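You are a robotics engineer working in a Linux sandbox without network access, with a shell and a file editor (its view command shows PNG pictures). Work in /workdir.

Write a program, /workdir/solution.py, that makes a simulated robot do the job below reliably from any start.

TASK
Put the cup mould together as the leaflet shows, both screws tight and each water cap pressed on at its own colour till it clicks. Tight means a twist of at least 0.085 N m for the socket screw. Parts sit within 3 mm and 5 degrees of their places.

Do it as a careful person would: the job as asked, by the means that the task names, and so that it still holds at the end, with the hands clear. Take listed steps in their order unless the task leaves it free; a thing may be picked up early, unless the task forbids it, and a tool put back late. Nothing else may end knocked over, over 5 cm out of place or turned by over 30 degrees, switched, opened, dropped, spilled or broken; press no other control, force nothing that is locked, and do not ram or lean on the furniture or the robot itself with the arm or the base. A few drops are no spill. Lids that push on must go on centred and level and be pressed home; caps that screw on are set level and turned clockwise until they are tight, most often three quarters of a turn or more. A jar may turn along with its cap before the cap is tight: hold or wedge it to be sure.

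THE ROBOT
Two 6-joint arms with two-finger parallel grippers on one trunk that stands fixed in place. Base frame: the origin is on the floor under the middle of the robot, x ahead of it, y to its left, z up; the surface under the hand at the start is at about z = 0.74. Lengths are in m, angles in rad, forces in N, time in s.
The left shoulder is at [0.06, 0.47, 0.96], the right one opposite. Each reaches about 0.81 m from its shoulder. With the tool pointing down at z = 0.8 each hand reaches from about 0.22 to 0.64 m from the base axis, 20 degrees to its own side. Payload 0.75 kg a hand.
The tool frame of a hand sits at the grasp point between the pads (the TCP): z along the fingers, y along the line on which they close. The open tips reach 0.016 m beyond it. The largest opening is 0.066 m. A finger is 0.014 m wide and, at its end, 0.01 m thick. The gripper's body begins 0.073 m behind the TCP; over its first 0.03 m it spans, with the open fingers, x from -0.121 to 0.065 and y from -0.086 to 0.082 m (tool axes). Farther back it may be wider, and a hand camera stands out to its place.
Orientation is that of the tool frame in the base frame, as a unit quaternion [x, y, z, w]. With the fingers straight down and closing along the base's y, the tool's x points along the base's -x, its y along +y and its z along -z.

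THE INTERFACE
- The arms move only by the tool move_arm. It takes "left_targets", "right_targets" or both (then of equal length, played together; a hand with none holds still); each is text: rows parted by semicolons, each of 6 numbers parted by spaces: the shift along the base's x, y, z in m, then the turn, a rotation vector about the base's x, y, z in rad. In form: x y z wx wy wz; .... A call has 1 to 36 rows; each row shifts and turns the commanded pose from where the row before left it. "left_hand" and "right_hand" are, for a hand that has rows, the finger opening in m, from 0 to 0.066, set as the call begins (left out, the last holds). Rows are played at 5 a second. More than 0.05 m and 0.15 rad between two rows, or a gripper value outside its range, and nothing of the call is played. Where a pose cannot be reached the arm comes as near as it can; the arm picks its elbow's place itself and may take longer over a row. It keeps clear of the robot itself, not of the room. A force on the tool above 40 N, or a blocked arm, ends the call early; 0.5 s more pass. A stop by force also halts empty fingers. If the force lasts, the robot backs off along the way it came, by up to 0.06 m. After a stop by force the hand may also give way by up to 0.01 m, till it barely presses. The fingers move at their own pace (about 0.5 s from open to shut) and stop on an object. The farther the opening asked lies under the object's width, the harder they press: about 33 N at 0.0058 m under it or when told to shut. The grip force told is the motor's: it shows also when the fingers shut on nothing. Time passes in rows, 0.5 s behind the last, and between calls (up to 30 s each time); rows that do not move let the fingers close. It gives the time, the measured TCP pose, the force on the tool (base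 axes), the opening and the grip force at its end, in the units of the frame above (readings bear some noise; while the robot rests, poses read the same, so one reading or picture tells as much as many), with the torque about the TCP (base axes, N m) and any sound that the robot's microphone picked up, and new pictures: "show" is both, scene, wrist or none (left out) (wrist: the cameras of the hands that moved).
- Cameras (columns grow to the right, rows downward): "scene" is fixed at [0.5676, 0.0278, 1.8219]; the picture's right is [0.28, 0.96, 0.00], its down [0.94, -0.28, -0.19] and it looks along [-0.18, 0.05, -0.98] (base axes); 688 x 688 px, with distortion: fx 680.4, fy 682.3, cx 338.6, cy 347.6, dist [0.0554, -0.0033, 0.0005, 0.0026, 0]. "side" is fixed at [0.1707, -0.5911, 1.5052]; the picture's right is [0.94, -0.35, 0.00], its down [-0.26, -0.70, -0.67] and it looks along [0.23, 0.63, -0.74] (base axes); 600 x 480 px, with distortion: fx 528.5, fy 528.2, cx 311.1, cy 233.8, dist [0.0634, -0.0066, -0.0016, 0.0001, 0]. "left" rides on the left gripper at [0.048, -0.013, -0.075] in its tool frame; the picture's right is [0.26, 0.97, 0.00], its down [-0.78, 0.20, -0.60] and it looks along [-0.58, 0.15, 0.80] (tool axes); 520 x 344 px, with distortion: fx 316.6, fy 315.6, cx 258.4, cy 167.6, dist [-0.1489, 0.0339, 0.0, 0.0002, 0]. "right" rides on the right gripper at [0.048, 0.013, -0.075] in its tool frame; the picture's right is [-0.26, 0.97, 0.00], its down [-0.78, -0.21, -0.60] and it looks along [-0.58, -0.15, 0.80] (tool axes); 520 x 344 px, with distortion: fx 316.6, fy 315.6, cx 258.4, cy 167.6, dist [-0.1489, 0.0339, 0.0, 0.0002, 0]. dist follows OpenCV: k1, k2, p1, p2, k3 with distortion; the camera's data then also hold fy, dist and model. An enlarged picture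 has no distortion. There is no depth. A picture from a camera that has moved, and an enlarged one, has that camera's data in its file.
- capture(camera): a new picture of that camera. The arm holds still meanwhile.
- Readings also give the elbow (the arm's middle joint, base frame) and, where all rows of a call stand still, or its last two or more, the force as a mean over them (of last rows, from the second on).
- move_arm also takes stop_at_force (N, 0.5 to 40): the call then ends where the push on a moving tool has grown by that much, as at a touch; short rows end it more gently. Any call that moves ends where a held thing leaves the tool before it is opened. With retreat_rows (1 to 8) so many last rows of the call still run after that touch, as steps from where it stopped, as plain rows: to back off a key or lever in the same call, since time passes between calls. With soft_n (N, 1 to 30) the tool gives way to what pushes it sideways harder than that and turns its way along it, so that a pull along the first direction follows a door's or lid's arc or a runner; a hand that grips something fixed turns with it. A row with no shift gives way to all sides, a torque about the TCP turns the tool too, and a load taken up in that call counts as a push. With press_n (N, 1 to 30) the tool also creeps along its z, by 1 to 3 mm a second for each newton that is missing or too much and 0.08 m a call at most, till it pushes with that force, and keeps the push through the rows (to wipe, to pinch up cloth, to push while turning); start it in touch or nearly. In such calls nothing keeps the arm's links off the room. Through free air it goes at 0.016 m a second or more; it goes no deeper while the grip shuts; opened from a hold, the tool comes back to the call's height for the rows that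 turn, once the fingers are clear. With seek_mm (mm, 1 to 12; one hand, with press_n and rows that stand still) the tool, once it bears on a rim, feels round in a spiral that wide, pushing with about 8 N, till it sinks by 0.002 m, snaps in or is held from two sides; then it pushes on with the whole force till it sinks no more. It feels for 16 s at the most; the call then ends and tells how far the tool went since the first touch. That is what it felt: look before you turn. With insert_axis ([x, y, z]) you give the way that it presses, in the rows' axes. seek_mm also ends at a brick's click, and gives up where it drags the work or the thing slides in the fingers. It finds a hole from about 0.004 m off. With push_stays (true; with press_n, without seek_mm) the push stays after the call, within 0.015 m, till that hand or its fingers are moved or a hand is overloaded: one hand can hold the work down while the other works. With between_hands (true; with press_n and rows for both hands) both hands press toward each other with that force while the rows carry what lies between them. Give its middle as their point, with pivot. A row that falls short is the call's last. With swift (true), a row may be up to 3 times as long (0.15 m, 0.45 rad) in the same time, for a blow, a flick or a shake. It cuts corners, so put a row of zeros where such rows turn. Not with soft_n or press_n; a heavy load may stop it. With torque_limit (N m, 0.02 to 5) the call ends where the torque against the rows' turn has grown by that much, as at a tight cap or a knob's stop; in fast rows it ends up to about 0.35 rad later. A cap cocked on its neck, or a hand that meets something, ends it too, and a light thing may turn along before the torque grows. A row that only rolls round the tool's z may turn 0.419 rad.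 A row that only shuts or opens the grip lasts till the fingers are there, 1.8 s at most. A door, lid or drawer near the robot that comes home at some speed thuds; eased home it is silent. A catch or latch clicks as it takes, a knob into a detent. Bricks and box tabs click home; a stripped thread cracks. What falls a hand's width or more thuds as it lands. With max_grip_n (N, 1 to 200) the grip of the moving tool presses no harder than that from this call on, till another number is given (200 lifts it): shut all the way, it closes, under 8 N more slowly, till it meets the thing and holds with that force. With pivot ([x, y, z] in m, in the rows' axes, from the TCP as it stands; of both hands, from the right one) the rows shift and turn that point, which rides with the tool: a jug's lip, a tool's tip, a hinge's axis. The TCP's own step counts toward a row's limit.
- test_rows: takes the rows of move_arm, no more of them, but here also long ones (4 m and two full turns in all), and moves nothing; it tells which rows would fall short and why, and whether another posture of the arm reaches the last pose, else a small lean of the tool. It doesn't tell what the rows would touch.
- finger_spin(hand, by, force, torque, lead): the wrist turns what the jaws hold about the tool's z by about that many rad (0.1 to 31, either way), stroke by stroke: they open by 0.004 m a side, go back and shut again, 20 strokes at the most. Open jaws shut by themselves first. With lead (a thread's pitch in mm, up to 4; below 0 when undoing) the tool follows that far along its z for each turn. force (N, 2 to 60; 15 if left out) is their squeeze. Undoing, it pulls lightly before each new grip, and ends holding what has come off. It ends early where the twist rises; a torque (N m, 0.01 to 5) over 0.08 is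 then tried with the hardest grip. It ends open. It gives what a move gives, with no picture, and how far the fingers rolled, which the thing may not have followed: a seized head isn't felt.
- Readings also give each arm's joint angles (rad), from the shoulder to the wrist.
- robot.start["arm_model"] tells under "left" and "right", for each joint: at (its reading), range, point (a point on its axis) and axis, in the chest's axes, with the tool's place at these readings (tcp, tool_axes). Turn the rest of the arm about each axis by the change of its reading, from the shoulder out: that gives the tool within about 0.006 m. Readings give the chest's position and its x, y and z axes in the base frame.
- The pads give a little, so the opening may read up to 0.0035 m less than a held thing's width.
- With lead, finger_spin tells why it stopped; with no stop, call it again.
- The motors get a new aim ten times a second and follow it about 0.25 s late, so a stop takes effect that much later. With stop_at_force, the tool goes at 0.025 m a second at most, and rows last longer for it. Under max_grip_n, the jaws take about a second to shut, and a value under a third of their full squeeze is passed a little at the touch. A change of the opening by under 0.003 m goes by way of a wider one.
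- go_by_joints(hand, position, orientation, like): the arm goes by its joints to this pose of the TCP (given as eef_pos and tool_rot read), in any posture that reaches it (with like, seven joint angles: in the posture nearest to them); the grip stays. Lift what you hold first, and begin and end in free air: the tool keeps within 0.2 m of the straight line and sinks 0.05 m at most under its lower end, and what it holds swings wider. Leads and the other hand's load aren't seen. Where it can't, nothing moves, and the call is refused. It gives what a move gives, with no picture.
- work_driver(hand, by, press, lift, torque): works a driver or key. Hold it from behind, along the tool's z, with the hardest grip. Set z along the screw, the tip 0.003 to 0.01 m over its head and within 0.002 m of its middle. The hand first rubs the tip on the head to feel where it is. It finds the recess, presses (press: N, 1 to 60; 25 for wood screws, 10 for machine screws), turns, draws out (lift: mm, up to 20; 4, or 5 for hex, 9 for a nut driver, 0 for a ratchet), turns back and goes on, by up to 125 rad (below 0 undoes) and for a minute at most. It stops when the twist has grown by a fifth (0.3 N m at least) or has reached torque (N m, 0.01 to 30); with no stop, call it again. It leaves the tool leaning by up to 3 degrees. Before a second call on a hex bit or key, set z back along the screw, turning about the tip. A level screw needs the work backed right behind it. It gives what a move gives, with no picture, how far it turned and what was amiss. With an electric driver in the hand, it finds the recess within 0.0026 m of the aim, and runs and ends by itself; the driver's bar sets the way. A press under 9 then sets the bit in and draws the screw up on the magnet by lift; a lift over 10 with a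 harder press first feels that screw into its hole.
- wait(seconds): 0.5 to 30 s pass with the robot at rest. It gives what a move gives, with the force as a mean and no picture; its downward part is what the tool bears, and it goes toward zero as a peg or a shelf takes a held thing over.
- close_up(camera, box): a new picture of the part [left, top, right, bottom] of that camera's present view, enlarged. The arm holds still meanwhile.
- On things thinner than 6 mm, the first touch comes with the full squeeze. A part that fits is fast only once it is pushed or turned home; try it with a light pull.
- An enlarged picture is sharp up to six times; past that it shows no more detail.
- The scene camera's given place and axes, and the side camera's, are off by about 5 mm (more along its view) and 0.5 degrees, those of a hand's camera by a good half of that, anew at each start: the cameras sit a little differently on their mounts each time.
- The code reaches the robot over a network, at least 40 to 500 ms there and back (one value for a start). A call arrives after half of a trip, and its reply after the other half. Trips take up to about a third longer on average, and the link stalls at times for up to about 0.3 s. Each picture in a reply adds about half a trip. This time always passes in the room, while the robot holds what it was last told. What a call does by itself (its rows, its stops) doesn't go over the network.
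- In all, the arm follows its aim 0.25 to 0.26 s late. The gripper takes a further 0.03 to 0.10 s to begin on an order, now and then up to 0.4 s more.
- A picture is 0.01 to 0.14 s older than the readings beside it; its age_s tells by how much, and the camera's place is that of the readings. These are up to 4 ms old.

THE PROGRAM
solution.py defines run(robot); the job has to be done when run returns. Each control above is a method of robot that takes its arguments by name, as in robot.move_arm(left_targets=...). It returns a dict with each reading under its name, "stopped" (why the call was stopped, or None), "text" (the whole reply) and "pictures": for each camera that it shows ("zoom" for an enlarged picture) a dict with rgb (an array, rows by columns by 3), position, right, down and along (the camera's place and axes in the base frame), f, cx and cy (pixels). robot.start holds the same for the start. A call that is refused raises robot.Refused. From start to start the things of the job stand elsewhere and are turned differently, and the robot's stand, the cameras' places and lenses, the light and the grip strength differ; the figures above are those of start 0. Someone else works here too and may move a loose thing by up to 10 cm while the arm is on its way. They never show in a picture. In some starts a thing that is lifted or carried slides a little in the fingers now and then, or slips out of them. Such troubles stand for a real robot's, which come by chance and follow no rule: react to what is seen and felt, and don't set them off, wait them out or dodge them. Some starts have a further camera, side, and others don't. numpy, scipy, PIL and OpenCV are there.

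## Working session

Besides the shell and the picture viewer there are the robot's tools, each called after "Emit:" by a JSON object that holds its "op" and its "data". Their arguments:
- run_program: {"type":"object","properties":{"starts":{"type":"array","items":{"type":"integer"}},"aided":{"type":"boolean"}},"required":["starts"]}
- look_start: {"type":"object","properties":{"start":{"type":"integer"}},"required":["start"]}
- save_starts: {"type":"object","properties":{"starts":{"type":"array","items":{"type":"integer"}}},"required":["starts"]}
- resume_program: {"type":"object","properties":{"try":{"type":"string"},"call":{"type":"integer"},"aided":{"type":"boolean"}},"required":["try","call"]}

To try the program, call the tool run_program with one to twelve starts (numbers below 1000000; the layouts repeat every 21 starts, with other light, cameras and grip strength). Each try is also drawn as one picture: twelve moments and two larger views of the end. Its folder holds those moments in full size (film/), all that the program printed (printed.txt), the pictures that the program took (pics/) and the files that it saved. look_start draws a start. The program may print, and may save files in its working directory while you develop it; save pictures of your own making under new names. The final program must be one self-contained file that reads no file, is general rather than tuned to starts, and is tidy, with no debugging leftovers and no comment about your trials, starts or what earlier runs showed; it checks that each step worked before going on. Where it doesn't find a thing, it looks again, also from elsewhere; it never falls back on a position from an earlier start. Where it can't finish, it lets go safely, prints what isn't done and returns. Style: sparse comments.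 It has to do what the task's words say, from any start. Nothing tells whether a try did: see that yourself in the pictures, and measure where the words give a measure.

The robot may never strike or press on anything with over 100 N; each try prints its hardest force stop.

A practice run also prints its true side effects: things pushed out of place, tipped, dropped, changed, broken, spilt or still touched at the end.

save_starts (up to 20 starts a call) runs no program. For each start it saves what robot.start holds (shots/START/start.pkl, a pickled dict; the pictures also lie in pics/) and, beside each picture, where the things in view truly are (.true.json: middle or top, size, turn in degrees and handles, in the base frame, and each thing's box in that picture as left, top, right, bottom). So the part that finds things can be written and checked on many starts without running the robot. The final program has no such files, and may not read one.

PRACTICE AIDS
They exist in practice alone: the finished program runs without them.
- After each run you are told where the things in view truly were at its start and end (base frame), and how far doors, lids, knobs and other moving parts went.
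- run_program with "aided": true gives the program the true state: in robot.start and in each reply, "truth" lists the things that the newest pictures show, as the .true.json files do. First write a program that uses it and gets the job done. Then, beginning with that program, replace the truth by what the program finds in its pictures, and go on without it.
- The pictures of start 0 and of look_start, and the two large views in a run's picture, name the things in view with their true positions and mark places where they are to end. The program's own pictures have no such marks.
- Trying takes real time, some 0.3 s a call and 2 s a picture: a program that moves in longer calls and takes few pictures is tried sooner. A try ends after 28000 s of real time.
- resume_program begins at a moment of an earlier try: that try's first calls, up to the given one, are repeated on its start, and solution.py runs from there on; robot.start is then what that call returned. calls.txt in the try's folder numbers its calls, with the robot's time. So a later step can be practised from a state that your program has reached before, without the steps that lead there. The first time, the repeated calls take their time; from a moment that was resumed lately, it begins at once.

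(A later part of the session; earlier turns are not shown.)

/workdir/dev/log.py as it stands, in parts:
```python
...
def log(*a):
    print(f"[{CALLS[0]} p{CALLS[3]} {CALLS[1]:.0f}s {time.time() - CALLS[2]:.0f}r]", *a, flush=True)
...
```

Emit:
{"op": "run_program", "data": {"starts": [2,6,1,12,0,8], "aided": true}}

```text
start 2: the program ran to its end; ended at 446 s after 192 calls; force stops 0; side effects: none; picture: runs/013_start2/film.png
truly, at the start (base frame, m): blue stripper plate middle [0.28, 0.188, 0.745], turned -126.0 degrees; thick cavity plate middle [0.395, 0.244, 0.754], turned -90.0 degrees; black runner plate middle [0.523, 0.18, 0.747], turned 91.0 degrees; guide pillar middle [0.547, 0.03, 0.779], turned -90.0 degrees; copper core middle [0.568, -0.422, 0.767], turned -38.0 degrees; brass stripper ring middle [0.305, -0.435, 0.745], turned 146.0 degrees; steel cavity insert middle [0.299, -0.175, 0.76], turned 26.0 degrees; guide pillar middle [0.547, -0.015, 0.779], turned -90.0 degrees; copper core middle [0.486, -0.08, 0.767], turned -149.0 degrees; brass stripper ring middle [0.611, -0.106, 0.745], turned 89.0 degrees; steel cavity insert middle [0.291, -0.35, 0.76], turned 79.0 degrees; sprue bush middle [0.378, -0.296, 0.753], turned -166.0 degrees; wide locating ring middle [0.476, -0.477, 0.746], turned -97.0 degrees; socket screw middle [0.441, -0.24, 0.752], turned -78.0 degrees; socket screw middle [0.499, -0.283, 0.752], turned -34.0 degrees; blue water cap middle [0.276, 0.046, 0.753], turned 91.0 degrees
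truly, at the end (base frame, m): blue stripper plate middle [0.28, 0.188, 0.745], turned -126.0 degrees; thick cavity plate middle [0.395, 0.244, 0.754], turned -90.0 degrees; black runner plate middle [0.523, 0.18, 0.747], turned 91.0 degrees; guide pillar middle [0.221, -0.059, 0.746], turned 178.0 degrees; copper core middle [0.41, -0.1, 0.779], turned 32.0 degrees; brass stripper ring middle [0.409, -0.101, 0.777], turned -177.0 degrees; steel cavity insert middle [0.299, -0.175, 0.76], turned 26.0 degrees; guide pillar middle [0.547, -0.015, 0.779], turned -90.0 degrees; copper core middle [0.41, -0.04, 0.779], turned -141.0 degrees; brass stripper ring middle [0.409, -0.04, 0.777], turned 106.0 degrees; steel cavity insert middle [0.291, -0.35, 0.76], turned 79.0 degrees; sprue bush middle [0.378, -0.296, 0.753], turned -166.0 degrees; wide locating ring middle [0.476, -0.477, 0.746], turned -97.0 degrees; socket screw middle [0.441, -0.24, 0.752], turned -78.0 degrees; socket screw middle [0.499, -0.283, 0.752], turned -34.0 degrees; blue water cap middle [0.276, 0.046, 0.753], turned 91.0 degrees
 left joints allow a turn about the tool's z of: [0.349, -1.745]
[184 p56 434s 592r]       TEXT left joints allow a turn about the tool's z of: [0.349, -1.745]
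[185 p56 436s 594r]       TEXT left joints allow a turn about the tool's z of: [0.175, -1.745]
[185 p56 436s 594r]    lowered [ 0.52  0.11  9.09 -0.02 -1.47  0.2 ] [-1.7, 4.1, 24.3]
[186 p56 438s 595r]       TEXT left joints allow a turn about the tool's z of: [0.175, -1.745]
[186 p56 438s 595r]    lowered [ 2.53 -0.18  8.82 -0.12 -1.84  0.24] [-1.5, 2.4, 23.9]
[187 p56 440s 596r]       TEXT left joints allow a turn about the tool's z of: [0.175, -1.745]
[187 p56 440s 596r]    lowered [ 3.22 -0.87  7.9  -0.19 -2.1  -0.26] [0.5, -0.8, 22.7]
[188 p56 442s 596r]       TEXT left joints allow a turn about the tool's z of: [0.175, -1.745]
[188 p56 442s 596r]    lowered [ 4.11 -0.72  8.3  -0.23 -2.34 -0.62] [1.1, 1.5, 22.7]
[189 p56 442s 597r]       TEXT left joints allow a turn about the tool's z of: [2.793, -3.316]
[190 p56 444s 598r]       TEXT left joints allow a turn about the tool's z of: [2.793, -3.316]
[191 p56 446s 598r]       TEXT left joints allow a turn about the tool's z of: [2.793, -3.316]
[192 p57 446s 599r]    locate 426 0.68 [-1.   0.1 -1.  -0.7  0.1 -1. ] 4.2
[192 p57 446s 599r]    seen pillar 0.06 [-0.1 -3.8  0. ]
Traceback (most recent call last):
  File "solution.py", line 1836, in assemble
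    self.carry_out(self.planner.next_move(stage))
    ~~~~~~~~~~~~~~^^^^^^^^^^^^^^^^^^^^^^^^^^^^^^^
  File "solution.py", line 1829, in carry_out
    (self.fit if move.final else self.stand)(move.plan.arm, move.plan.put, move.goal)
    ~~~~~~~~~~~~~~~~~~~~~~~~~~~~~~~~~~~~~~~~^^^^^^^^^^^^^^^^^^^^^^^^^^^^^^^^^^^^^^^^^
  File "solution.py", line 1756, in fit
    raise Trouble(f"the {thing.kind} does not go in")
<run_path>.Trouble: the pillar does not go in

During handling of the above exception, another exception occurred:

Traceback (most recent call last):
  File "solution.py", line 1864, in run
    job.assemble()
    ~~~~~~~~~~~~^^
  File "solution.py", line 1842, in assemble
    self.recover()
    ~~~~~~~~~~~~^^
  File "solution.py", line 1823, in recover
    self.stand(arm, *self.planner.refuge(arm))
    ~~~~~~~~~~^^^^^^^^^^^^^^^^^^^^^^^^^^^^^^^^
  File "solution.py", line 1716, in stand
    self.look_at(arm, thing)
    ~~~~~~~~~~~~^^^^^^^^^^^^
  File "solution.py", line 1604, in look_at
    raise Trouble(f"the {thing.kind} is not where it was")
<run_path>.Trouble: the pillar is not where it was

start 6: the program ran to its end; ended at 1152 s after 609 calls; force stops 0; side effects: none; picture: runs/013_start6/film.png
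truly, at the start (base frame, m): blue stripper plate middle [0.363, 0.371, 0.745], turned -130.0 degrees; thick cavity plate middle [0.485, 0.408, 0.754], turned -86.0 degrees; black runner plate middle [0.595, 0.367, 0.747], turned 83.0 degrees; guide pillar middle [0.597, 0.18, 0.779], turned -90.0 degrees; copper core middle [0.42, -0.338, 0.767], turned -47.0 degrees; brass stripper ring middle [0.549, -0.007, 0.745], turned -61.0 degrees; steel cavity insert middle [0.301, -0.065, 0.76], turned -18.0 degrees; guide pillar middle [0.597, 0.135, 0.779], turned -90.0 degrees; copper core middle [0.502, -0.098, 0.767], turned 172.0 degrees; brass stripper ring middle [0.479, -0.198, 0.745], turned 115.0 degrees; steel cavity insert middle [0.369, 0.176, 0.76], turned -25.0 degrees; sprue bush middle [0.4, 0.309, 0.753], turned 27.0 degrees; wide locating ring middle [0.4, -0.101, 0.746], turned -160.0 degrees; socket screw middle [0.55, 0.106, 0.752], turned 33.0 degrees; socket screw middle [0.641, 0.064, 0.752], turned 163.0 degrees; blue water cap middle [0.482, 0.238, 0.753], turned 68.0 degrees
truly, at the end (base frame, m): blue stripper plate middle [0.46, 0.081, 0.777], turned 90.0 degrees; thick cavity plate middle [0.459, 0.081, 0.796], turned -90.0 degrees; black runner plate middle [0.458, 0.082, 0.817], turned 90.0 degrees; guide pillar middle [0.459, 0.153, 0.787], turned -101.0 degrees; copper core middle [0.46, 0.11, 0.779], turned -71.0 degrees; brass stripper ring middle [0.46, 0.11, 0.777], turned -51.0 degrees; steel cavity insert middle [0.459, 0.051, 0.802], turned 1.0 degrees; guide pillar middle [0.459, 0.009, 0.787], turned -124.0 degrees; copper core middle [0.46, 0.05, 0.779], turned 177.0 degrees; brass stripper ring middle [0.46, 0.05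, 0.777], turned 95.0 degrees; steel cavity insert middle [0.459, 0.111, 0.802], turned -16.0 degrees; sprue bush middle [0.4, 0.309, 0.753], turned 27.0 degrees; wide locating ring middle [0.4, -0.101, 0.746], turned -160.0 degrees; socket screw middle [0.442, 0.138, 0.818], turned 38.0 degrees; socket screw middle [0.476, 0.025, 0.822], turned 178.0 degrees; blue water cap middle [0.482, 0.238, 0.753], turned 68.0 degrees
       TEXT left joints allow a turn about the tool's z of: [4.538, -1.396]
[604 p164 1143s 1367r]       TEXT left joints allow a turn about the tool's z of: [4.538, -1.396]
[605 p164 1144s 1368r]       TEXT left joints allow a turn about the tool's z of: [4.538, -1.396]
[605 p164 1144s 1368r]    stroke 10 64.98 [  0.1  -1.2   1.9  -9.5 -14.    1.5]
[606 p164 1145s 1370r]       TEXT left joints allow a turn about the tool's z of: [4.538, -1.396]
[606 p164 1145s 1370r]    shut 0.0089 20.9 [0.01, 0.14, 0.05]
[607 p164 1148s 1373r]       TEXT left joints allow a turn about the tool's z of: [3.491, -2.443]
[607 p164 1148s 1373r]       TRUTH {'name': 'socket screw', 'centre': [0.442, 0.138, 0.818], 'size': [0.01, 0.01, 0.024], 'yaw': 39.0, 'tilt': 0, 'foot_top_z': [0.806, 0.83]}
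[607 p164 1148s 1373r]        0.0088 [-6.6, 6.0, 2.9] [-0.05, -0.09, 0.07] [-0.7  0.4  1.6 -1.5 -1.5  6.8]
[608 p164 1150s 1377r]       TEXT left joints allow a turn about the tool's z of: [2.443, -3.491]
[608 p164 1150s 1377r]       TRUTH {'name': 'socket screw', 'centre': [0.442, 0.138, 0.818], 'size': [0.01, 0.01, 0.024], 'yaw': 38.0, 'tilt': 0, 'foot_top_z': [0.806, 0.83]}
[608 p164 1150s 1377r]        0.008 [7.9, -6.9, 1.0] [-0.03, -0.07, 0.04] [  1.   -3.1   1.5 -12.3  -7.2   6.8]
[609 p164 1152s 1380r]       TEXT left joints allow a turn about the tool's z of: [2.094, -3.84] | stopped in row 5 (left hand): the held thing left the tool; the commanded pose is now the measured one
Traceback (most recent call last):
  File "solution.py", line 1864, in run
    job.assemble()
    ~~~~~~~~~~~~^^
  File "solution.py", line 1845, in assemble
    self.tighten(screw)
    ~~~~~~~~~~~~^^^^^^^
  File "solution.py", line 1801, in tighten
    arm.go([at(yaw) for yaw in part], free=False, push=2.0 if stroke < 3 else 0.0)
    ~~~~~~^^^^^^^^^^^^^^^^^^^^^^^^^^^^^^^^^^^^^^^^^^^^^^^^^^^^^^^^^^^^^^^^^^^^^^^^
  File "solution.py", line 1014, in go
    self.follow([self.joints(T) for T in poses], opening, free, **options)
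    ~~~~~~~~~~~^^^^^^^^^^^^^^^^^^^^^^^^^^^^^^^^^^^^^^^^^^^^^^^^^^^^^^^^^^^
  File "solution.py", line 996, in follow
    self.play(aims + aims[-1:], opening, **options)
    ~~~~~~~~~^^^^^^^^^^^^^^^^^^^^^^^^^^^^^^^^^^^^^^
  File "solution.py", line 983, in play
    raise Trouble(f"the {self.side} arm was stopped: {self.reading['stopped']}")
<run_path>.Trouble: the left arm was stopped: stopped in row 5 (left hand): the held thing left the tool; the commanded pose is now the measured one

start 1: the program ran to its end; ended at 1283 s after 673 calls; force stops 0; side effects: mould runner is still touched; picture: runs/013_start1/film.png
truly, at the start (base frame, m): blue stripper plate middle [0.345, 0.286, 0.745], turned 112.0 degrees; thick cavity plate middle [0.455, 0.277, 0.754], turned -87.0 degrees; black runner plate middle [0.641, 0.253, 0.747], turned -175.0 degrees; guide pillar middle [0.597, 0.08, 0.779], turned -90.0 degrees; copper core middle [0.505, -0.32, 0.767], turned 17.0 degrees; brass stripper ring middle [0.368, -0.195, 0.745], turned -41.0 degrees; steel cavity insert middle [0.355, -0.099, 0.76], turned 5.0 degrees; guide pillar middle [0.597, 0.035, 0.779], turned -90.0 degrees; copper core middle [0.532, -0.013, 0.767], turned 39.0 degrees; brass stripper ring middle [0.395, -0.274, 0.745], turned -132.0 degrees; steel cavity insert middle [0.248, -0.125, 0.76], turned 113.0 degrees; sprue bush middle [0.375, 0.006, 0.753], turned -82.0 degrees; wide locating ring middle [0.546, 0.085, 0.746], turned -7.0 degrees; socket screw middle [0.66, -0.078, 0.752], turned -9.0 degrees; socket screw middle [0.541, -0.243, 0.752], turned -16.0 degrees; blue water cap middle [0.383, 0.115, 0.753], turned 118.0 degrees
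truly, at the end (base frame, m): blue stripper plate middle [0.46, -0.02, 0.777], turned -90.0 degrees; thick cavity plate middle [0.459, -0.019, 0.796], turned -91.0 degrees; black runner plate middle [0.459, -0.019, 0.817], turned 89.0 degrees; guide pillar middle [0.46, 0.053, 0.787], turned -102.0 degrees; copper core middle [0.46, -0.05, 0.779], turned 40.0 degrees; brass stripper ring middle [0.46, 0.01, 0.777], turned 4.0 degrees; steel cavity insert middle [0.459, -0.05, 0.802], turned 15.0 degrees; guide pillar middle [0.459, -0.091, 0.787], turned -124.0 degrees; copper core middle [0.46, 0.01, 0.779], turned 19.0 degrees; brass stripper ring middle [0.46, -0.05, 0.777], turned -119.0 degrees; steel cavity insert middle [0.46, 0.01, 0.802], turned 135.0 degrees; sprue bush middle [0.375, 0.006, 0.753], turned -82.0 degrees; wide locating ring middle [0.546, 0.085, 0.746], turned -7.0 degrees; socket screw middle [0.443, 0.038, 0.818], turned -34.0 degrees; socket screw middle [0.476, -0.076, 0.818], turned -36.0 degrees; blue water cap middle [0.383, 0.115, 0.753], turned 118.0 degrees
       TEXT right joints allow a turn about the tool's z of: [4.712, -1.222]
[668 p140 1273s 1642r]       TEXT right joints allow a turn about the tool's z of: [4.712, -1.222]
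[669 p140 1274s 1642r]       TEXT right joints allow a turn about the tool's z of: [4.712, -1.222]
[669 p140 1274s 1642r]    stroke 9 67.8 [ 0.2  0.1  0.3 -3.7 -5.8  7.2]
[670 p140 1276s 1643r]       TEXT right joints allow a turn about the tool's z of: [4.712, -1.222]
[670 p140 1276s 1643r]    shut 0.0088 32.3 [-0.12, 0.17, 0.07]
[671 p140 1278s 1647r]       TEXT right joints allow a turn about the tool's z of: [3.665, -2.443]
[671 p140 1278s 1647r]       TRUTH {'name': 'socket screw', 'centre': [0.477, -0.077, 0.818], 'size': [0.01, 0.01, 0.024], 'yaw': -10.0, 'tilt': 0, 'foot_top_z': [0.806, 0.83]}
[671 p140 1278s 1647r]        0.0082 [7.9, 7.3, 1.7] [-0.12, 0.12, 0.02] [-1.4  1.  -1.3 -0.7  0.8  6.8]
[672 p140 1280s 1651r]       TEXT right joints allow a turn about the tool's z of: [2.443, -3.491]
[672 p140 1280s 1651r]       TRUTH {'name': 'socket screw', 'centre': [0.476, -0.077, 0.818], 'size': [0.01, 0.01, 0.024], 'yaw': -36.0, 'tilt': 0, 'foot_top_z': [0.806, 0.83]}
[672 p140 1280s 1651r]        0.0088 [-7.8, -8.0, 0.3] [0.2, -0.04, 0.05] [-1.5  1.7 -0.8  2.2 -3.8  8.9]
[673 p140 1283s 1655r]       TEXT right joints allow a turn about the tool's z of: [1.571, -4.538] | stopped in row 9 (right hand): the held thing left the tool; the commanded pose is now the measured one
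Traceback (most recent call last):
  File "solution.py", line 1864, in run
    job.assemble()
    ~~~~~~~~~~~~^^
  File "solution.py", line 1845, in assemble
    self.tighten(screw)
    ~~~~~~~~~~~~^^^^^^^
  File "solution.py", line 1801, in tighten
    arm.go([at(yaw) for yaw in part], free=False, push=2.0 if stroke < 3 else 0.0)
    ~~~~~~^^^^^^^^^^^^^^^^^^^^^^^^^^^^^^^^^^^^^^^^^^^^^^^^^^^^^^^^^^^^^^^^^^^^^^^^
  File "solution.py", line 1014, in go
    self.follow([self.joints(T) for T in poses], opening, free, **options)
    ~~~~~~~~~~~^^^^^^^^^^^^^^^^^^^^^^^^^^^^^^^^^^^^^^^^^^^^^^^^^^^^^^^^^^^
  File "solution.py", line 996, in follow
    self.play(aims + aims[-1:], opening, **options)
    ~~~~~~~~~^^^^^^^^^^^^^^^^^^^^^^^^^^^^^^^^^^^^^^
  File "solution.py", line 983, in play
    raise Trouble(f"the {self.side} arm was stopped: {self.reading['stopped']}")
<run_path>.Trouble: the right arm was stopped: stopped in row 9 (right hand): the held thing left the tool; the commanded pose is now the measured one

start 12: the program ran to its end; ended at 214 s after 54 calls; force stops 0; side effects: none; picture: runs/013_start12/film.png
truly, at the start (base frame, m): blue stripper plate middle [0.342, 0.264, 0.745], turned 73.0 degrees; thick cavity plate middle [0.462, 0.247, 0.754], turned -79.0 degrees; black runner plate middle [0.623, 0.275, 0.747], turned -85.0 degrees; guide pillar middle [0.597, 0.08, 0.779], turned -90.0 degrees; copper core middle [0.481, -0.353, 0.767], turned 85.0 degrees; brass stripper ring middle [0.384, -0.191, 0.745], turned 77.0 degrees; steel cavity insert middle [0.471, -0.181, 0.76], turned -22.0 degrees; guide pillar middle [0.597, 0.035, 0.779], turned -90.0 degrees; copper core middle [0.657, -0.118, 0.767], turned 138.0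 degrees; brass stripper ring middle [0.305, -0.198, 0.745], turned -114.0 degrees; steel cavity insert middle [0.399, -0.294, 0.76], turned -39.0 degrees; sprue bush middle [0.291, 0.134, 0.753], turned 134.0 degrees; wide locating ring middle [0.333, 0.006, 0.746], turned -166.0 degrees; socket screw middle [0.662, -0.06, 0.752], turned 62.0 degrees; socket screw middle [0.571, -0.123, 0.752], turned 136.0 degrees; blue water cap middle [0.389, 0.145, 0.753], turned -173.0 degrees
truly, at the end (base frame, m): blue stripper plate middle [0.342, 0.264, 0.745], turned 73.0 degrees; thick cavity plate middle [0.462, 0.247, 0.754], turned -79.0 degrees; black runner plate middle [0.623, 0.275, 0.747], turned -85.0 degrees; guide pillar middle [0.597, 0.08, 0.779], turned -90.0 degrees; copper core middle [0.481, -0.353, 0.767], turned 85.0 degrees; brass stripper ring middle [0.384, -0.191, 0.745], turned 77.0 degrees; steel cavity insert middle [0.471, -0.181, 0.76], turned -22.0 degrees; guide pillar middle [0.597, 0.035, 0.779], turned -90.0 degrees; copper core middle [0.645, -0.185, 0.767], turned 154.0 degrees; brass stripper ring middle [0.305, -0.198, 0.745], turned -114.0 degrees; steel cavity insert middle [0.399, -0.294, 0.76], turned -39.0 degrees; sprue bush middle [0.291, 0.134, 0.753], turned 134.0 degrees; wide locating ring middle [0.333, 0.006, 0.746], turned -166.0 degrees; socket screw middle [0.662, -0.06, 0.752], turned 62.0 degrees; socket screw middle [0.571, -0.123, 0.752], turned 136.0 degrees; blue water cap middle [0.389, 0.145, 0.753], turned -173.0 degrees
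ill there insert 0.71 [ 0. -0.]
[44 p27 154s 393r]    still there bush 0.7 [-0. -0.]
[44 p27 154s 393r]    still there screw 0.64 [-0.1 -0.1]
[44 p27 154s 393r]    still there screw 0.62 [0. 0.]
[44 p27 154s 393r]    still there ring 0.84 [0. 0.]
[44 p27 154s 393r]    still there insert 0.71 [0. 0.]
[44 p27 154s 411r] missing ['ring', 'core', 'red cap']
[44 p27 154s 411r] TROUBLE the core is not in sight
[49 p32 154s 425r]    still there stripper 0.84 [0. 0.]
[49 p32 154s 425r]    still there runner 0.83 [ 0. -0.]
[49 p32 154s 426r]    still there cavity 0.77 [0. 0.]
[49 p32 154s 426r]    still there pillar 0.63 [-0.1 -0.1]
[49 p32 154s 426r]    still there pillar 0.61 [-0.  0.]
[49 p32 154s 427r]    still there collar 0.84 [-0. -0.]
[49 p32 154s 427r]    still there blue cap 0.74 [-0. -0.]
[49 p32 154s 427r]    still there insert 0.71 [ 0. -0.]
[49 p32 154s 427r]    still there bush 0.71 [ 0. -0.]
[49 p32 154s 427r]    still there screw 0.65 [-0.  0.]
[49 p32 154s 427r]    still there screw 0.62 [0. 0.]
[49 p32 154s 427r]    still there ring 0.84 [ 0. -0.]
[49 p32 154s 428r]    still there insert 0.71 [0. 0.]
[49 p32 154s 445r] missing ['ring', 'core', 'red cap']
[49 p32 154s 445r] TROUBLE the core is not in sight
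[54 p37 154s 461r]    still there stripper 0.84 [0. 0.]
[54 p37 154s 461r]    still there runner 0.83 [0. 0.]
[54 p37 154s 462r]    still there cavity 0.78 [0. 0.]
[54 p37 154s 462r]    still there pillar 0.64 [ 0. -0.]
[54 p37 154s 462r]    still there pillar 0.61 [-0. -0.]
[54 p37 154s 463r]    still there collar 0.84 [-0. -0.]
[54 p37 154s 463r]    still there blue cap 0.74 [-0. -0.]
[54 p37 154s 464r]    still there insert 0.71 [ 0. -0.]
[54 p37 154s 464r]    still there bush 0.71 [-0.  0.]
[54 p37 154s 464r]    still there screw 0.65 [-0. -0.]
[54 p37 154s 464r]    still there screw 0.62 [0. 0.]
[54 p37 154s 464r]    still there ring 0.84 [-0. -0.]
[54 p37 154s 464r]    still there insert 0.71 [0. 0.]
[54 p37 154s 482r] missing ['ring', 'core', 'red cap']
[54 p37 154s 482r] TROUBLE the core is not in sight
Traceback (most recent call last):
  File "solution.py", line 1864, in run
    job.assemble()
    ~~~~~~~~~~~~^^
  File "solution.py", line 1836, in assemble
    self.carry_out(self.planner.next_move(stage))
                   ~~~~~~~~~~~~~~~~~~~~~~^^^^^^^
  File "solution.py", line 1497, in next_move
    raise Trouble(f"no way to reach the {kind}" if things else f"the {kind} is not in sight")
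<run_path>.Trouble: the core is not in sight

start 0: the program ran to its end; ended at 526 s after 215 calls; force stops 0; side effects: none; picture: runs/013_start0/film.png
truly, at the start (base frame, m): blue stripper plate middle [0.368, 0.351, 0.745], turned -122.0 degrees; thick cavity plate middle [0.489, 0.409, 0.754], turned 83.0 degrees; black runner plate middle [0.637, 0.32, 0.747], turned -10.0 degrees; guide pillar middle [0.597, 0.13, 0.779], turned -90.0 degrees; copper core middle [0.644, -0.021, 0.767], turned -69.0 degrees; brass stripper ring middle [0.417, -0.334, 0.745], turned -136.0 degrees; steel cavity insert middle [0.394, -0.19, 0.76], turned -135.0 degrees; guide pillar middle [0.597, 0.085, 0.779], turned -90.0 degrees; copper core middle [0.505, -0.291, 0.767], turned -154.0 degrees; brass stripper ring middle [0.35, -0.086, 0.745], turned -11.0 degrees; steel cavity insert middle [0.285, 0.012, 0.76], turned -11.0 degrees; sprue bush middle [0.436, 0.209, 0.753], turned 20.0 degrees; wide locating ring middle [0.363, 0.005, 0.746], turned 148.0 degrees; socket screw middle [0.578, 0.049, 0.752], turned -61.0 degrees; socket screw middle [0.55, 0.013, 0.752], turned -140.0 degrees; blue water cap middle [0.295, 0.174, 0.753], turned 72.0 degrees
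truly, at the end (base frame, m): blue stripper plate middle [0.368, 0.351, 0.745], turned -122.0 degrees; thick cavity plate middle [0.489, 0.409, 0.754], turned 83.0 degrees; black runner plate middle [0.637, 0.32, 0.747], turned -10.0 degrees; guide pillar middle [0.46, 0.102, 0.787], turned -104.0 degrees; copper core middle [0.46, 0.06, 0.779], turned -14.0 degrees; brass stripper ring middle [0.46, 0.0, 0.777], turned -30.0 degrees; steel cavity insert middle [0.394, -0.19, 0.76], turned -135.0 degrees; guide pillar middle [0.597, 0.085, 0.779], turned -90.0 degrees; copper core middle [0.46, 0.0, 0.779], turned -124.0 degrees; brass stripper ring middle [0.46, 0.061, 0.777], turned 3.0 degrees; steel cavity insert middle [0.285, 0.012, 0.76], turned -11.0 degrees; sprue bush middle [0.436, 0.209, 0.753], turned 20.0 degrees; wide locating ring middle [0.363, 0.005, 0.746], turned 148.0 degrees; socket screw middle [0.578, 0.049, 0.752], turned -61.0 degrees; socket screw middle [0.55, 0.013, 0.752], turned -140.0 degrees; blue water cap middle [0.295, 0.174, 0.753], turned 72.0 degrees
1.57 ,  0.026,  0.055,  0.064,  0.   ])] [0.6025 0.0453 0.744 ] [ 0.4679 -0.0359  0.752 ] True
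[202 p73 502s 617r]       TEXT left joints allow a turn about the tool's z of: [2.967, -2.967]
[203 p74 502s 619r]    locate 325 0.76 [-0.2 -0.7  0.2  0.7  1.7 -0.3] 3.8
[203 p74 502s 619r]    seen pillar 0.11 [-0.6  2.5 -0. ]
[203 p74 502s 619r] TROUBLE the pillar is not where it was
[204 p74 503s 619r]       TEXT left joints allow a turn about the tool's z of: [2.967, -2.967]
[205 p74 506s 621r]       TEXT left joints allow a turn about the tool's z of: [2.967, -2.967]
[206 p74 513s 623r]       TEXT left joints allow a turn about the tool's z of: [2.967, -2.967]
[213 p81 513s 631r]    still there stripper 0.84 [0. 0.]
[213 p81 513s 631r]    still there cavity 0.79 [ 0. -0.]
[213 p81 513s 631r]    still there runner 0.69 [ 0. -0.]
[213 p81 513s 631r]    still there pillar 0.72 [0. 0.]
[213 p81 513s 632r]    still there collar 0.87 [-0.  0.]
[213 p81 513s 632r]    still there insert 0.83 [-0. -0.]
[213 p81 513s 632r]    still there insert 0.83 [-0. -0.]
[213 p81 513s 632r]    still there bush 0.74 [-0. -0.]
[213 p81 513s 632r]    still there red cap 0.73 [-0.  0.]
[213 p81 513s 632r]    still there blue cap 0.68 [-0. -0.]
[213 p81 513s 632r]    still there screw 0.8 [-0.   0.1]
[213 p81 513s 632r]    still there screw 0.79 [0. 0.]
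[213 p81 513s 632r] missing []
[213 p81 513s 633r] pillar left 36.0 [array([ 0.496, -0.654,  0.026,  0.055,  0.032,  0.   ]), array([ 0.698, -1.57 ,  0.026,  0.055,  0.064,  0.   ])] [0.6025 0.0453 0.744 ] [ 0.4679 -0.0359  0.752 ] True
[214 p81 525s 637r]       TEXT left joints allow a turn about the tool's z of: [2.967, -2.967]
[215 p82 525s 638r]    locate 340 0.76 [ 0.7 -0.   0.8 -0.1  1.   0.8] 3.8
[215 p82 525s 638r]    seen pillar 0.08 [-2.   0.4 -0. ]
[215 p82 525s 638r] TROUBLE the pillar is not where it was
Traceback (most recent call last):
  File "solution.py", line 1864, in run
    job.assemble()
    ~~~~~~~~~~~~^^
  File "solution.py", line 1836, in assemble
    self.carry_out(self.planner.next_move(stage))
    ~~~~~~~~~~~~~~^^^^^^^^^^^^^^^^^^^^^^^^^^^^^^^
  File "solution.py", line 1828, in carry_out
    self.take(move.thing, move.plan)
    ~~~~~~~~~^^^^^^^^^^^^^^^^^^^^^^^
  File "solution.py", line 1616, in take
    self.look_at(arm, thing)
    ~~~~~~~~~~~~^^^^^^^^^^^^
  File "solution.py", line 1604, in look_at
    raise Trouble(f"the {thing.kind} is not where it was")
<run_path>.Trouble: the pillar is not where it was

start 8: the program ran to its end; ended at 898 s after 460 calls; force stops 2, the hardest at 44 N; side effects: none; picture: runs/013_start8/film.png
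truly, at the start (base frame, m): blue stripper plate middle [0.384, 0.284, 0.745], turned -115.0 degrees; thick cavity plate middle [0.51, 0.32, 0.754], turned -90.0 degrees; black runner plate middle [0.594, 0.254, 0.747], turned -95.0 degrees; guide pillar middle [0.647, 0.13, 0.779], turned -90.0 degrees; copper core middle [0.509, -0.136, 0.767], turned 97.0 degrees; brass stripper ring middle [0.591, 0.047, 0.745], turned 128.0 degrees; steel cavity insert middle [0.418, -0.083, 0.76], turned -14.0 degrees; guide pillar middle [0.647, 0.085, 0.779], turned -90.0 degrees; copper core middle [0.406, -0.219, 0.767], turned -159.0 degrees; brass stripper ring middle [0.339, 0.084, 0.745], turned -157.0 degrees; steel cavity insert middle [0.495, -0.32, 0.76], turned 143.0 degrees; sprue bush middle [0.666, 0.241, 0.753], turned -93.0 degrees; wide locating ring middle [0.404, -0.315, 0.746], turned 41.0 degrees; socket screw middle [0.6, -0.063, 0.752], turned 96.0 degrees; socket screw middle [0.581, -0.003, 0.752], turned 94.0 degrees; blue water cap middle [0.405, 0.139, 0.753], turned 119.0 degrees
truly, at the end (base frame, m): blue stripper plate middle [0.509, 0.031, 0.777], turned -90.0 degrees; thick cavity plate middle [0.505, 0.037, 0.82], turned -91.0 degrees; black runner plate middle [0.594, 0.254, 0.747], turned -95.0 degrees; guide pillar middle [0.507, 0.106, 0.794], turned -78.0 degrees; copper core middle [0.51, 0.0, 0.779], turned 106.0 degrees; brass stripper ring middle [0.51, 0.001, 0.777], turned 113.0 degrees; steel cavity insert middle [0.305, -0.039, 0.759], turned 23.0 degrees; guide pillar middle [0.51, -0.041, 0.787], turned -124.0 degrees; copper core middle [0.51, 0.06, 0.779], turned 179.0 degrees; brass stripper ring middle [0.51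, 0.06, 0.777], turned -165.0 degrees; steel cavity insert middle [0.495, -0.32, 0.76], turned 143.0 degrees; sprue bush middle [0.666, 0.241, 0.753], turned -93.0 degrees; wide locating ring middle [0.404, -0.315, 0.746], turned 41.0 degrees; socket screw middle [0.6, -0.063, 0.752], turned 96.0 degrees; socket screw middle [0.4, 0.069, 0.752], turned 118.0 degrees; blue water cap middle [0.405, 0.139, 0.753], turned 119.0 degrees
0s 985r]       TEXT left hand out of reach, approached as far as the arm can: row 1 (row 1: joint 2 at its end (1 is at the shoulder); short by 0.008 m and 0.017 rad) | left joints allow a turn about the tool's z of: [2.967, -2.967] | stops so far: 2, the hardest at 44 N
[454 p131 891s 986r]       TEXT left joints allow a turn about the tool's z of: [2.967, -2.967] | stops so far: 2, the hardest at 44 N
[455 p131 892s 987r]       TEXT left joints allow a turn about the tool's z of: [2.967, -2.967] | stops so far: 2, the hardest at 44 N
[456 p131 894s 988r]       TEXT left joints allow a turn about the tool's z of: [2.967, -2.967] | stops so far: 2, the hardest at 44 N
[456 p131 894s 988r]    lowered [-6.96 -0.89 -7.43 -0.42  1.39  0.07] [-8.9, 17.4, 5.5]
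[457 p131 895s 989r]       TEXT left joints allow a turn about the tool's z of: [2.967, -2.967] | stops so far: 2, the hardest at 44 N
[458 p131 896s 989r]       TEXT left joints allow a turn about the tool's z of: [2.967, -2.967] | stops so far: 2, the hardest at 44 N
[459 p131 898s 990r]       TEXT left joints allow a turn about the tool's z of: [2.967, -2.967] | stops so far: 2, the hardest at 44 N
[460 p132 898s 991r]    locate 181 0.18 [ 0.3 -0.   0.5 -1.  -0.5  6.2] 4.0
[460 p132 898s 991r]    seen insert 0.07 [-1.1 -0.1  0. ]
Traceback (most recent call last):
  File "solution.py", line 1836, in assemble
    self.carry_out(self.planner.next_move(stage))
    ~~~~~~~~~~~~~~^^^^^^^^^^^^^^^^^^^^^^^^^^^^^^^
  File "solution.py", line 1829, in carry_out
    (self.fit if move.final else self.stand)(move.plan.arm, move.plan.put, move.goal)
    ~~~~~~~~~~~~~~~~~~~~~~~~~~~~~~~~~~~~~~~~^^^^^^^^^^^^^^^^^^^^^^^^^^^^^^^^^^^^^^^^^
  File "solution.py", line 1756, in fit
    raise Trouble(f"the {thing.kind} does not go in")
<run_path>.Trouble: the insert does not go in

During handling of the above exception, another exception occurred:

Traceback (most recent call last):
  File "solution.py", line 1864, in run
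    job.assemble()
    ~~~~~~~~~~~~^^
  File "solution.py", line 1842, in assemble
    self.recover()
    ~~~~~~~~~~~~^^
  File "solution.py", line 1823, in recover
    self.stand(arm, *self.planner.refuge(arm))
    ~~~~~~~~~~^^^^^^^^^^^^^^^^^^^^^^^^^^^^^^^^
  File "solution.py", line 1716, in stand
    self.look_at(arm, thing)
    ~~~~~~~~~~~~^^^^^^^^^^^^
  File "solution.py", line 1604, in look_at
    raise Trouble(f"the {thing.kind} is not where it was")
<run_path>.Trouble: the insert is not where it was
```

```bash
cd /workdir; cat > dev/L <<'E'
#!/bin/bash
f=runs/$1/log.txt; [ -f $f ] || f=runs/$1/printed.txt
grep -v "TEXT [a-z]* joints allow a turn about the tool's z of: [^|]*$" $f | sed "s/[a-z]* joints allow a turn about the tool's z of: [^|]*//; s/  */ /g"
E
chmod +x dev/L; dev/L 013_start6 | grep -n "tighten" ; dev/L 013_start6 | sed -n '/tighten/,$p' | grep -v "top \|locate" | sed "s/{'name.*'yaw'/yaw/" | cut -c1-150 | head -110
```

```text
425:[484 p153 919s 1030r] tighten left 0.0 [ 52.5 -127.5] [0.0041 0. 0.034 ]
568: self.tighten(screw)
570: File "solution.py", line 1801, in tighten
[484 p153 919s 1030r] tighten left 0.0 [ 52.5 -127.5] [0.0041 0. 0.034 ]
[486 p154 925s 1034r] placed 0.59 [-0. 0.3 -1.2 -3.4 0.4 0. ]
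[491 p154 932s 1041r] stroke 0 68.84 [ 0.5 0.3 -0.5 2.1 2.3 -5.3]
[492 p154 933s 1043r] shut 0.0092 20.7 [-0.07, -0.17, 0.01]
[493 p154 936s 1048r] TRUTH yaw: -5.0, 'tilt': 0, 'foot_top_z': [0.81, 0.834]}
[493 p154 936s 1048r] 0.0092 [-6.7, 5.2, 1.2] [-0.02, -0.18, -0.03] [-0.6 -0.1 0.3 -0.7 3.1 -4.7]
[494 p154 938s 1053r] TRUTH yaw: -64.0, 'tilt': 0, 'foot_top_z': [0.81, 0.834]}
[494 p154 938s 1053r] TRUTH yaw: 177.0, 'tilt': 0, 'foot_top_z': [0.81, 0.834]}
[494 p154 938s 1053r] 0.0091 [5.0, -5.0, -4.6] [-0.1, -0.01, 0.07] [ 0.5 0.6 -0.4 3.8 2.4 1.9]
[495 p154 940s 1060r] TRUTH yaw: -123.0, 'tilt': 0, 'foot_top_z': [0.809, 0.833]}
[495 p154 940s 1060r] TRUTH yaw: 178.0, 'tilt': 0, 'foot_top_z': [0.81, 0.834]}
[495 p154 940s 1060r] 0.0091 [5.7, -4.6, -5.6] [-0.16, -0.1, 0.0] [-0.3 0.3 0. 1.1 -0.6 5.1]
[499 p155 949s 1068r] placed 0.58 [-0.1 0.3 -0. -2.3 -0.3 -0. ]
[504 p155 955s 1073r] stroke 1 68.83 [ 0.4 1.2 -0.9 -1.5 -9.6 -0.5]
[505 p155 956s 1076r] shut 0.0091 21.0 [-0.03, -0.02, 0.0]
[506 p155 959s 1080r] TRUTH yaw: 179.0, 'tilt': 0, 'foot_top_z': [0.809, 0.833]}
[506 p155 959s 1080r] 0.0091 [-6.6, 5.5, 1.0] [-0.14, -0.09, 0.08] [ 0.3 0.4 -0.7 -1.8 -3.4 7.8]
[507 p155 961s 1088r] TRUTH yaw: 120.0, 'tilt': 0, 'foot_top_z': [0.809, 0.833]}
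[507 p155 961s 1088r] 0.0091 [5.7, -5.6, -0.2] [-0.15, -0.17, 0.04] [-0.3 0.1 -0.7 -5.4 -0.9 1. ]
[508 p155 964s 1097r] TRUTH yaw: 65.0, 'tilt': 0, 'foot_top_z': [0.809, 0.833]}
[508 p155 964s 1097r] TRUTH yaw: 177.0, 'tilt': 0, 'foot_top_z': [0.81, 0.834]}
[508 p155 964s 1097r] 0.009 [6.4, -6.2, -0.1] [0.02, 0.08, -0.01] [ 0.1 -0.4 -0.2 -2.8 -2. -1.1]
[510 p155 966s 1103r] TRUTH yaw: 178.0, 'tilt': 0, 'foot_top_z': [0.81, 0.834]}
[512 p156 972s 1108r] placed 0.53 [ 0.1 0.2 -0.6 -1.1 1.8 -0. ]
[516 p156 977s 1110r] stroke 2 68.23 [-0.4 0.2 0.4 -3.9 -6. -1.3]
[517 p156 978s 1112r] TRUTH yaw: 66.0, 'tilt': 0, 'foot_top_z': [0.809, 0.833]}
[517 p156 978s 1112r] shut 0.0087 21.2 [0.14, 0.06, -0.02]
[518 p156 980s 1119r] TRUTH yaw: 8.0, 'tilt': 0, 'foot_top_z': [0.809, 0.833]}
[518 p156 980s 1119r] TRUTH yaw: 177.0, 'tilt': 0, 'foot_top_z': [0.81, 0.834]}
[518 p156 980s 1119r] 0.0086 [-4.3, 4.5, 4.2] [0.18, 0.14, -0.03] [ 0.2 0.5 0.4 0.2 -0.7 -8. ]
[519 p156 983s 1125r] TRUTH yaw: -50.0, 'tilt': 0, 'foot_top_z': [0.809, 0.833]}
[519 p156 983s 1125r] 0.0086 [8.3, -6.1, -0.3] [0.08, 0.17, 0.0] [ 0.2 0.8 0.1 1.3 5.6 -0.4]
[520 p156 986s 1131r] TRUTH yaw: -108.0, 'tilt': 0, 'foot_top_z': [0.808, 0.833]}
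[520 p156 986s 1131r] 0.0086 [7.6, -5.1, 0.0] [-0.03, 0.07, 0.01] [ 1.5 0.3 0.7 0.1 -1.4 -1.8]
[521 p156 987s 1134r] TRUTH yaw: -108.0, 'tilt': 0, 'foot_top_z': [0.809, 0.833]}
[521 p156 987s 1134r] TRUTH yaw: 178.0, 'tilt': 0, 'foot_top_z': [0.81, 0.834]}
[524 p157 994s 1139r] placed 0.5 [ 0.2 0.2 -0.5 -1.4 1.6 0. ]
[527 p157 998s 1141r] stroke 3 67.71 [ 0.2 -0.1 0.2 0.9 -4.1 0.5]
[528 p157 999s 1143r] shut 0.0084 20.7 [0.02, 0.16, 0.01]
[529 p157 1001s 1150r] TRUTH yaw: -167.0, 'tilt': 0, 'foot_top_z': [0.808, 0.832]}
[529 p157 1001s 1150r] 0.0084 [-4.0, 5.0, 4.8] [0.09, 0.1, 0.04] [-0.7 0.7 0. 1.9 -3. -0. ]
[530 p157 1004s 1158r] TRUTH yaw: 134.0, 'tilt': 0, 'foot_top_z': [0.808, 0.832]}
[530 p157 1004s 1158r] TRUTH yaw: 177.0, 'tilt': 0, 'foot_top_z': [0.81, 0.834]}
[530 p157 1004s 1158r] 0.0084 [8.0, -6.4, 0.0] [0.07, 0.16, 0.04] [ 0.1 1.3 -0.3 -4.4 -6.3 4.1]
[531 p157 1006s 1165r] TRUTH yaw: 74.0, 'tilt': 0, 'foot_top_z': [0.808, 0.832]}
[531 p157 1006s 1165r] 0.0084 [6.5, -4.2, 0.0] [-0.11, -0.06, 0.04] [ 1.3 0.5 0.4 -5.8 -7.8 5.3]
[535 p158 1014s 1173r] placed 0.62 [ 0.2 0.2 0.1 -1.1 1. 0. ]
[540 p158 1020s 1176r] stroke 4 67.77 [ 1.2 -0.7 0.5 -7.5 -13.7 1.9]
[541 p158 1022s 1178r] shut 0.0086 20.9 [0.12, 0.07, -0.01]
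[542 p158 1024s 1186r] TRUTH yaw: 14.0, 'tilt': 0, 'foot_top_z': [0.808, 0.832]}
[542 p158 1024s 1186r] 0.0085 [-8.6, 6.9, 2.7] [-0.04, -0.16, -0.01] [ 0. 0.2 0.9 -5.1 -1.2 -7.1]
[543 p158 1026s 1194r] TRUTH yaw: -45.0, 'tilt': 0, 'foot_top_z': [0.808, 0.832]}
[543 p158 1026s 1194r] 0.0085 [4.8, -6.0, 1.0] [-0.06, -0.03, 0.03] [ 0.2 0.5 0.3 -2.6 2.9 -2.7]
[544 p158 1029s 1202r] TRUTH yaw: -105.0, 'tilt': 0, 'foot_top_z': [0.808, 0.832]}
[544 p158 1029s 1202r] 0.0085 [8.5, -6.4, 1.4] [-0.06, 0.09, 0.06] [ 0.2 0.3 0.6 -2.5 1.5 -2.9]
[548 p159 1037s 1213r] placed 0.52 [ 0.2 0.1 -1.2 -0.5 2.7 -0. ]
[549 p159 1039s 1214r] stroke 5 66.59 [-0.4 0.1 0.5 -1.9 0.1 -0.4]
[550 p159 1040s 1216r] TRUTH yaw: -104.0, 'tilt': 0, 'foot_top_z': [0.808, 0.832]}
[550 p159 1040s 1216r] TRUTH yaw: 178.0, 'tilt': 0, 'foot_top_z': [0.81, 0.834]}
[550 p159 1040s 1216r] shut 0.0082 20.2 [0.16, 0.02, -0.03]
[551 p159 1042s 1221r] TRUTH yaw: -164.0, 'tilt': 0, 'foot_top_z': [0.807, 0.831]}
[551 p159 1042s 1221r] 0.0082 [-6.3, 4.7, 2.0] [-0.05, -0.13, 0.01] [-0.4 0.5 0.6 1.9 -2.7 -6.9]
[552 p159 1045s 1226r] TRUTH yaw: 136.0, 'tilt': 0, 'foot_top_z': [0.807, 0.831]}
[552 p159 1045s 1226r] 0.0082 [7.6, -6.2, 0.1] [0.16, 0.12, 0.01] [ 0.2 1.1 1. 1.6 0.9 -2.6]
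[553 p159 1047s 1232r] TRUTH yaw: 77.0, 'tilt': 0, 'foot_top_z': [0.807, 0.831]}
[553 p159 1047s 1232r] 0.0082 [7.8, -6.1, -0.5] [0.04, 0.13, 0.05] [0.6 0.5 0.7 1.6 3.6 3.3]
[557 p160 1056s 1241r] placed 0.56 [ 0.3 0.1 -0.4 -2.1 3.2 -0. ]
[560 p160 1059s 1247r] stroke 6 66.17 [ 0.6 -0.4 0. -4.2 -5.3 -7.2]
[561 p160 1061s 1250r] TRUTH yaw: 175.0, 'tilt': 0, 'foot_top_z': [0.81, 0.834]}
[561 p160 1061s 1250r] shut 0.0088 20.8 [0.06, 0.08, -0.04]
[562 p160 1063s 1256r] TRUTH yaw: 18.0, 'tilt': 0, 'foot_top_z': [0.807, 0.831]}
[562 p160 1063s 1256r] 0.0088 [-6.2, 5.7, 2.3] [-0.12, -0.09, 0.0] [ 0.7 -0.3 -0.1 5.1 -1.6 4.5]
[563 p160 1066s 1264r] TRUTH yaw: -42.0, 'tilt': 0, 'foot_top_z': [0.807, 0.831]}
[563 p160 1066s 1264r] 0.0088 [5.0, -4.9, -4.8] [-0.06, -0.11, 0.01] [ 0.6 0.6 -0.9 3.6 3.3 1.4]
[564 p160 1068s 1269r] TRUTH yaw: -101.0, 'tilt': 0, 'foot_top_z': [0.807, 0.831]}
[564 p160 1068s 1269r] 0.0088 [7.7, -6.0, -4.9] [0.05, 0.07, 0.02] [ 1.9 0.3 -1. 2.3 -1. 6.8]
[568 p161 1077s 1278r] placed 0.58 [ 0.8 -0.2 -0.1 1. 7.2 -0. ]
[569 p161 1078s 1279r] stroke 7 66.06 [ 0.2 0.3 -0.3 4.2 1.4 -3.6]
[570 p161 1080s 1281r] TRUTH yaw: 177.0, 'tilt': 0, 'foot_top_z': [0.81, 0.834]}
[570 p161 1080s 1281r] shut 0.0087 21.0 [0.0, 0.13, 0.03]
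[571 p161 1082s 1289r] TRUTH yaw: -160.0, 'tilt': 0, 'foot_top_z': [0.806, 0.83]}
[571 p161 1082s 1289r] 0.0087 [-6.3, 6.4, 0.6] [-0.16, -0.11, 0.05] [-0.6 0. -0.5 3.8 -0.4 -1.9]
[572 p161 1084s 1296r] TRUTH yaw: 140.0, 'tilt': 0, 'foot_top_z': [0.806, 0.83]}
[572 p161 1084s 1296r] 0.0087 [7.2, -6.6, -5.9] [0.0, 0.05, 0.03] [-0.3 0.4 -0.5 -0.4 1.6 0.2]
[573 p161 1087s 1304r] TRUTH yaw: 82.0, 'tilt': 0, 'foot_top_z': [0.806, 0.83]}
[573 p161 1087s 1304r] 0.0086 [10.6, -9.2, -3.1] [0.09, 0.2, 0.07] [ 1.6 1. -0.6 -5. -6.4 11.6]
[577 p162 1095s 1314r] placed 0.5 [ 0.6 0.1 -0.7 -2.2 5.9 -0. ]
[580 p162 1099s 1315r] stroke 8 65.37 [-0.8 -0.4 -0. -2.6 0.8 -3.3]
[581 p162 1100s 1318r] TRUTH yaw: 83.0, 'tilt': 0, 'foot_top_z': [0.806, 0.83]}
[581 p162 1100s 1318r] TRUTH yaw: 178.0, 'tilt': 0, 'foot_top_z': [0.81, 0.834]}
[581 p162 1100s 1318r] shut 0.009 21.1 [0.0, 0.03, 0.02]
[582 p162 1103s 1323r] TRUTH yaw: 47.0, 'tilt': 0, 'foot_top_z': [0.806, 0.83]}
[582 p162 1103s 1323r] 0.0089 [-3.0, 2.9, 3.7] [0.04, 0.18, 0.11] [-0. -0.2 1. 0. -7.4 9.5]
[583 p162 1105s 1326r] TRUTH yaw: 46.0, 'tilt': 0, 'foot_top_z': [0.806, 0.83]}
[583 p162 1105s 1326r] 0.0089 [7.2, -6.7, -0.1] [0.01, -0.04, 0.09] [-0.1 -0. -0.1 -9. -4. 2.6]
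[584 p162 1108s 1329r] TRUTH yaw: 45.0, 'tilt': 0, 'foot_top_z': [0.806, 0.83]}
[584 p162 1108s 1329r] TRUTH yaw: 177.0, 'tilt': 0, 'foot_top_z': [0.81, 0.834]}
[584 p162 1108s 1329r] 0.0088 [5.3, -5.7, -0.6] [-0.06, 0.01, 0.06] [ 0.2 0.8 -0.7 -7. -1.7 6.8]
[588 p163 1116s 1338r] placed 0.47 [ 0.1 0. -0.1 -0.3 0.9 -0. ]
[592 p163 1121s 1341r] stroke 9 65.26 [-0.1 0.2 -0.2 -1.6 -7.6 5.8]
[593 p163 1123s 1342r] TRUTH yaw: 178.0, 'tilt': 0, 'foot_top_z': [0.81, 0.834]}
[593 p163 1123s 1342r] shut 0.009 21.4 [0.05, -0.13, 0.01]
[594 p163 1125s 1347r] 0.009 [-7.3, 5.9, 2.1] [-0.03, -0.1, 0.06] [-1.3 0.2 0.4 3.1 0.8 -1. ]
[595 p163 1128s 1351r] TRUTH yaw: 43.0, 'tilt': 0, 'foot_top_z': [0.806, 0.83]}
[595 p163 1128s 1351r] TRUTH yaw: 177.0, 'tilt': 0, 'foot_top_z': [0.81, 0.834]}
[595 p163 1128s 1351r] 0.009 [8.8, -7.2, 0.7] [0.07, 0.12, 0.1] [-0. 0.2 0.1 -5. -0.6 4.3]
[596 p163 1130s 1355r] TRUTH yaw: 178.0, 'tilt': 0, 'foot_top_z': [0.81, 0.834]}
[596 p163 1130s 1355r] 0.009 [7.5, -6.5, -0.4] [-0.11, -0.23, 0.03] [ 1.7 2.1 0.3 -3.6 -4.5 0.8]
[600 p164 1138s 1362r] placed 0.51 [ 0.2 0. -0.3 0.2 1.7 -0. ]
[605 p164 1144s 1368r] stroke 10 64.98 [ 0.1 -1.2 1.9 -9.5 -14. 1.5]
```

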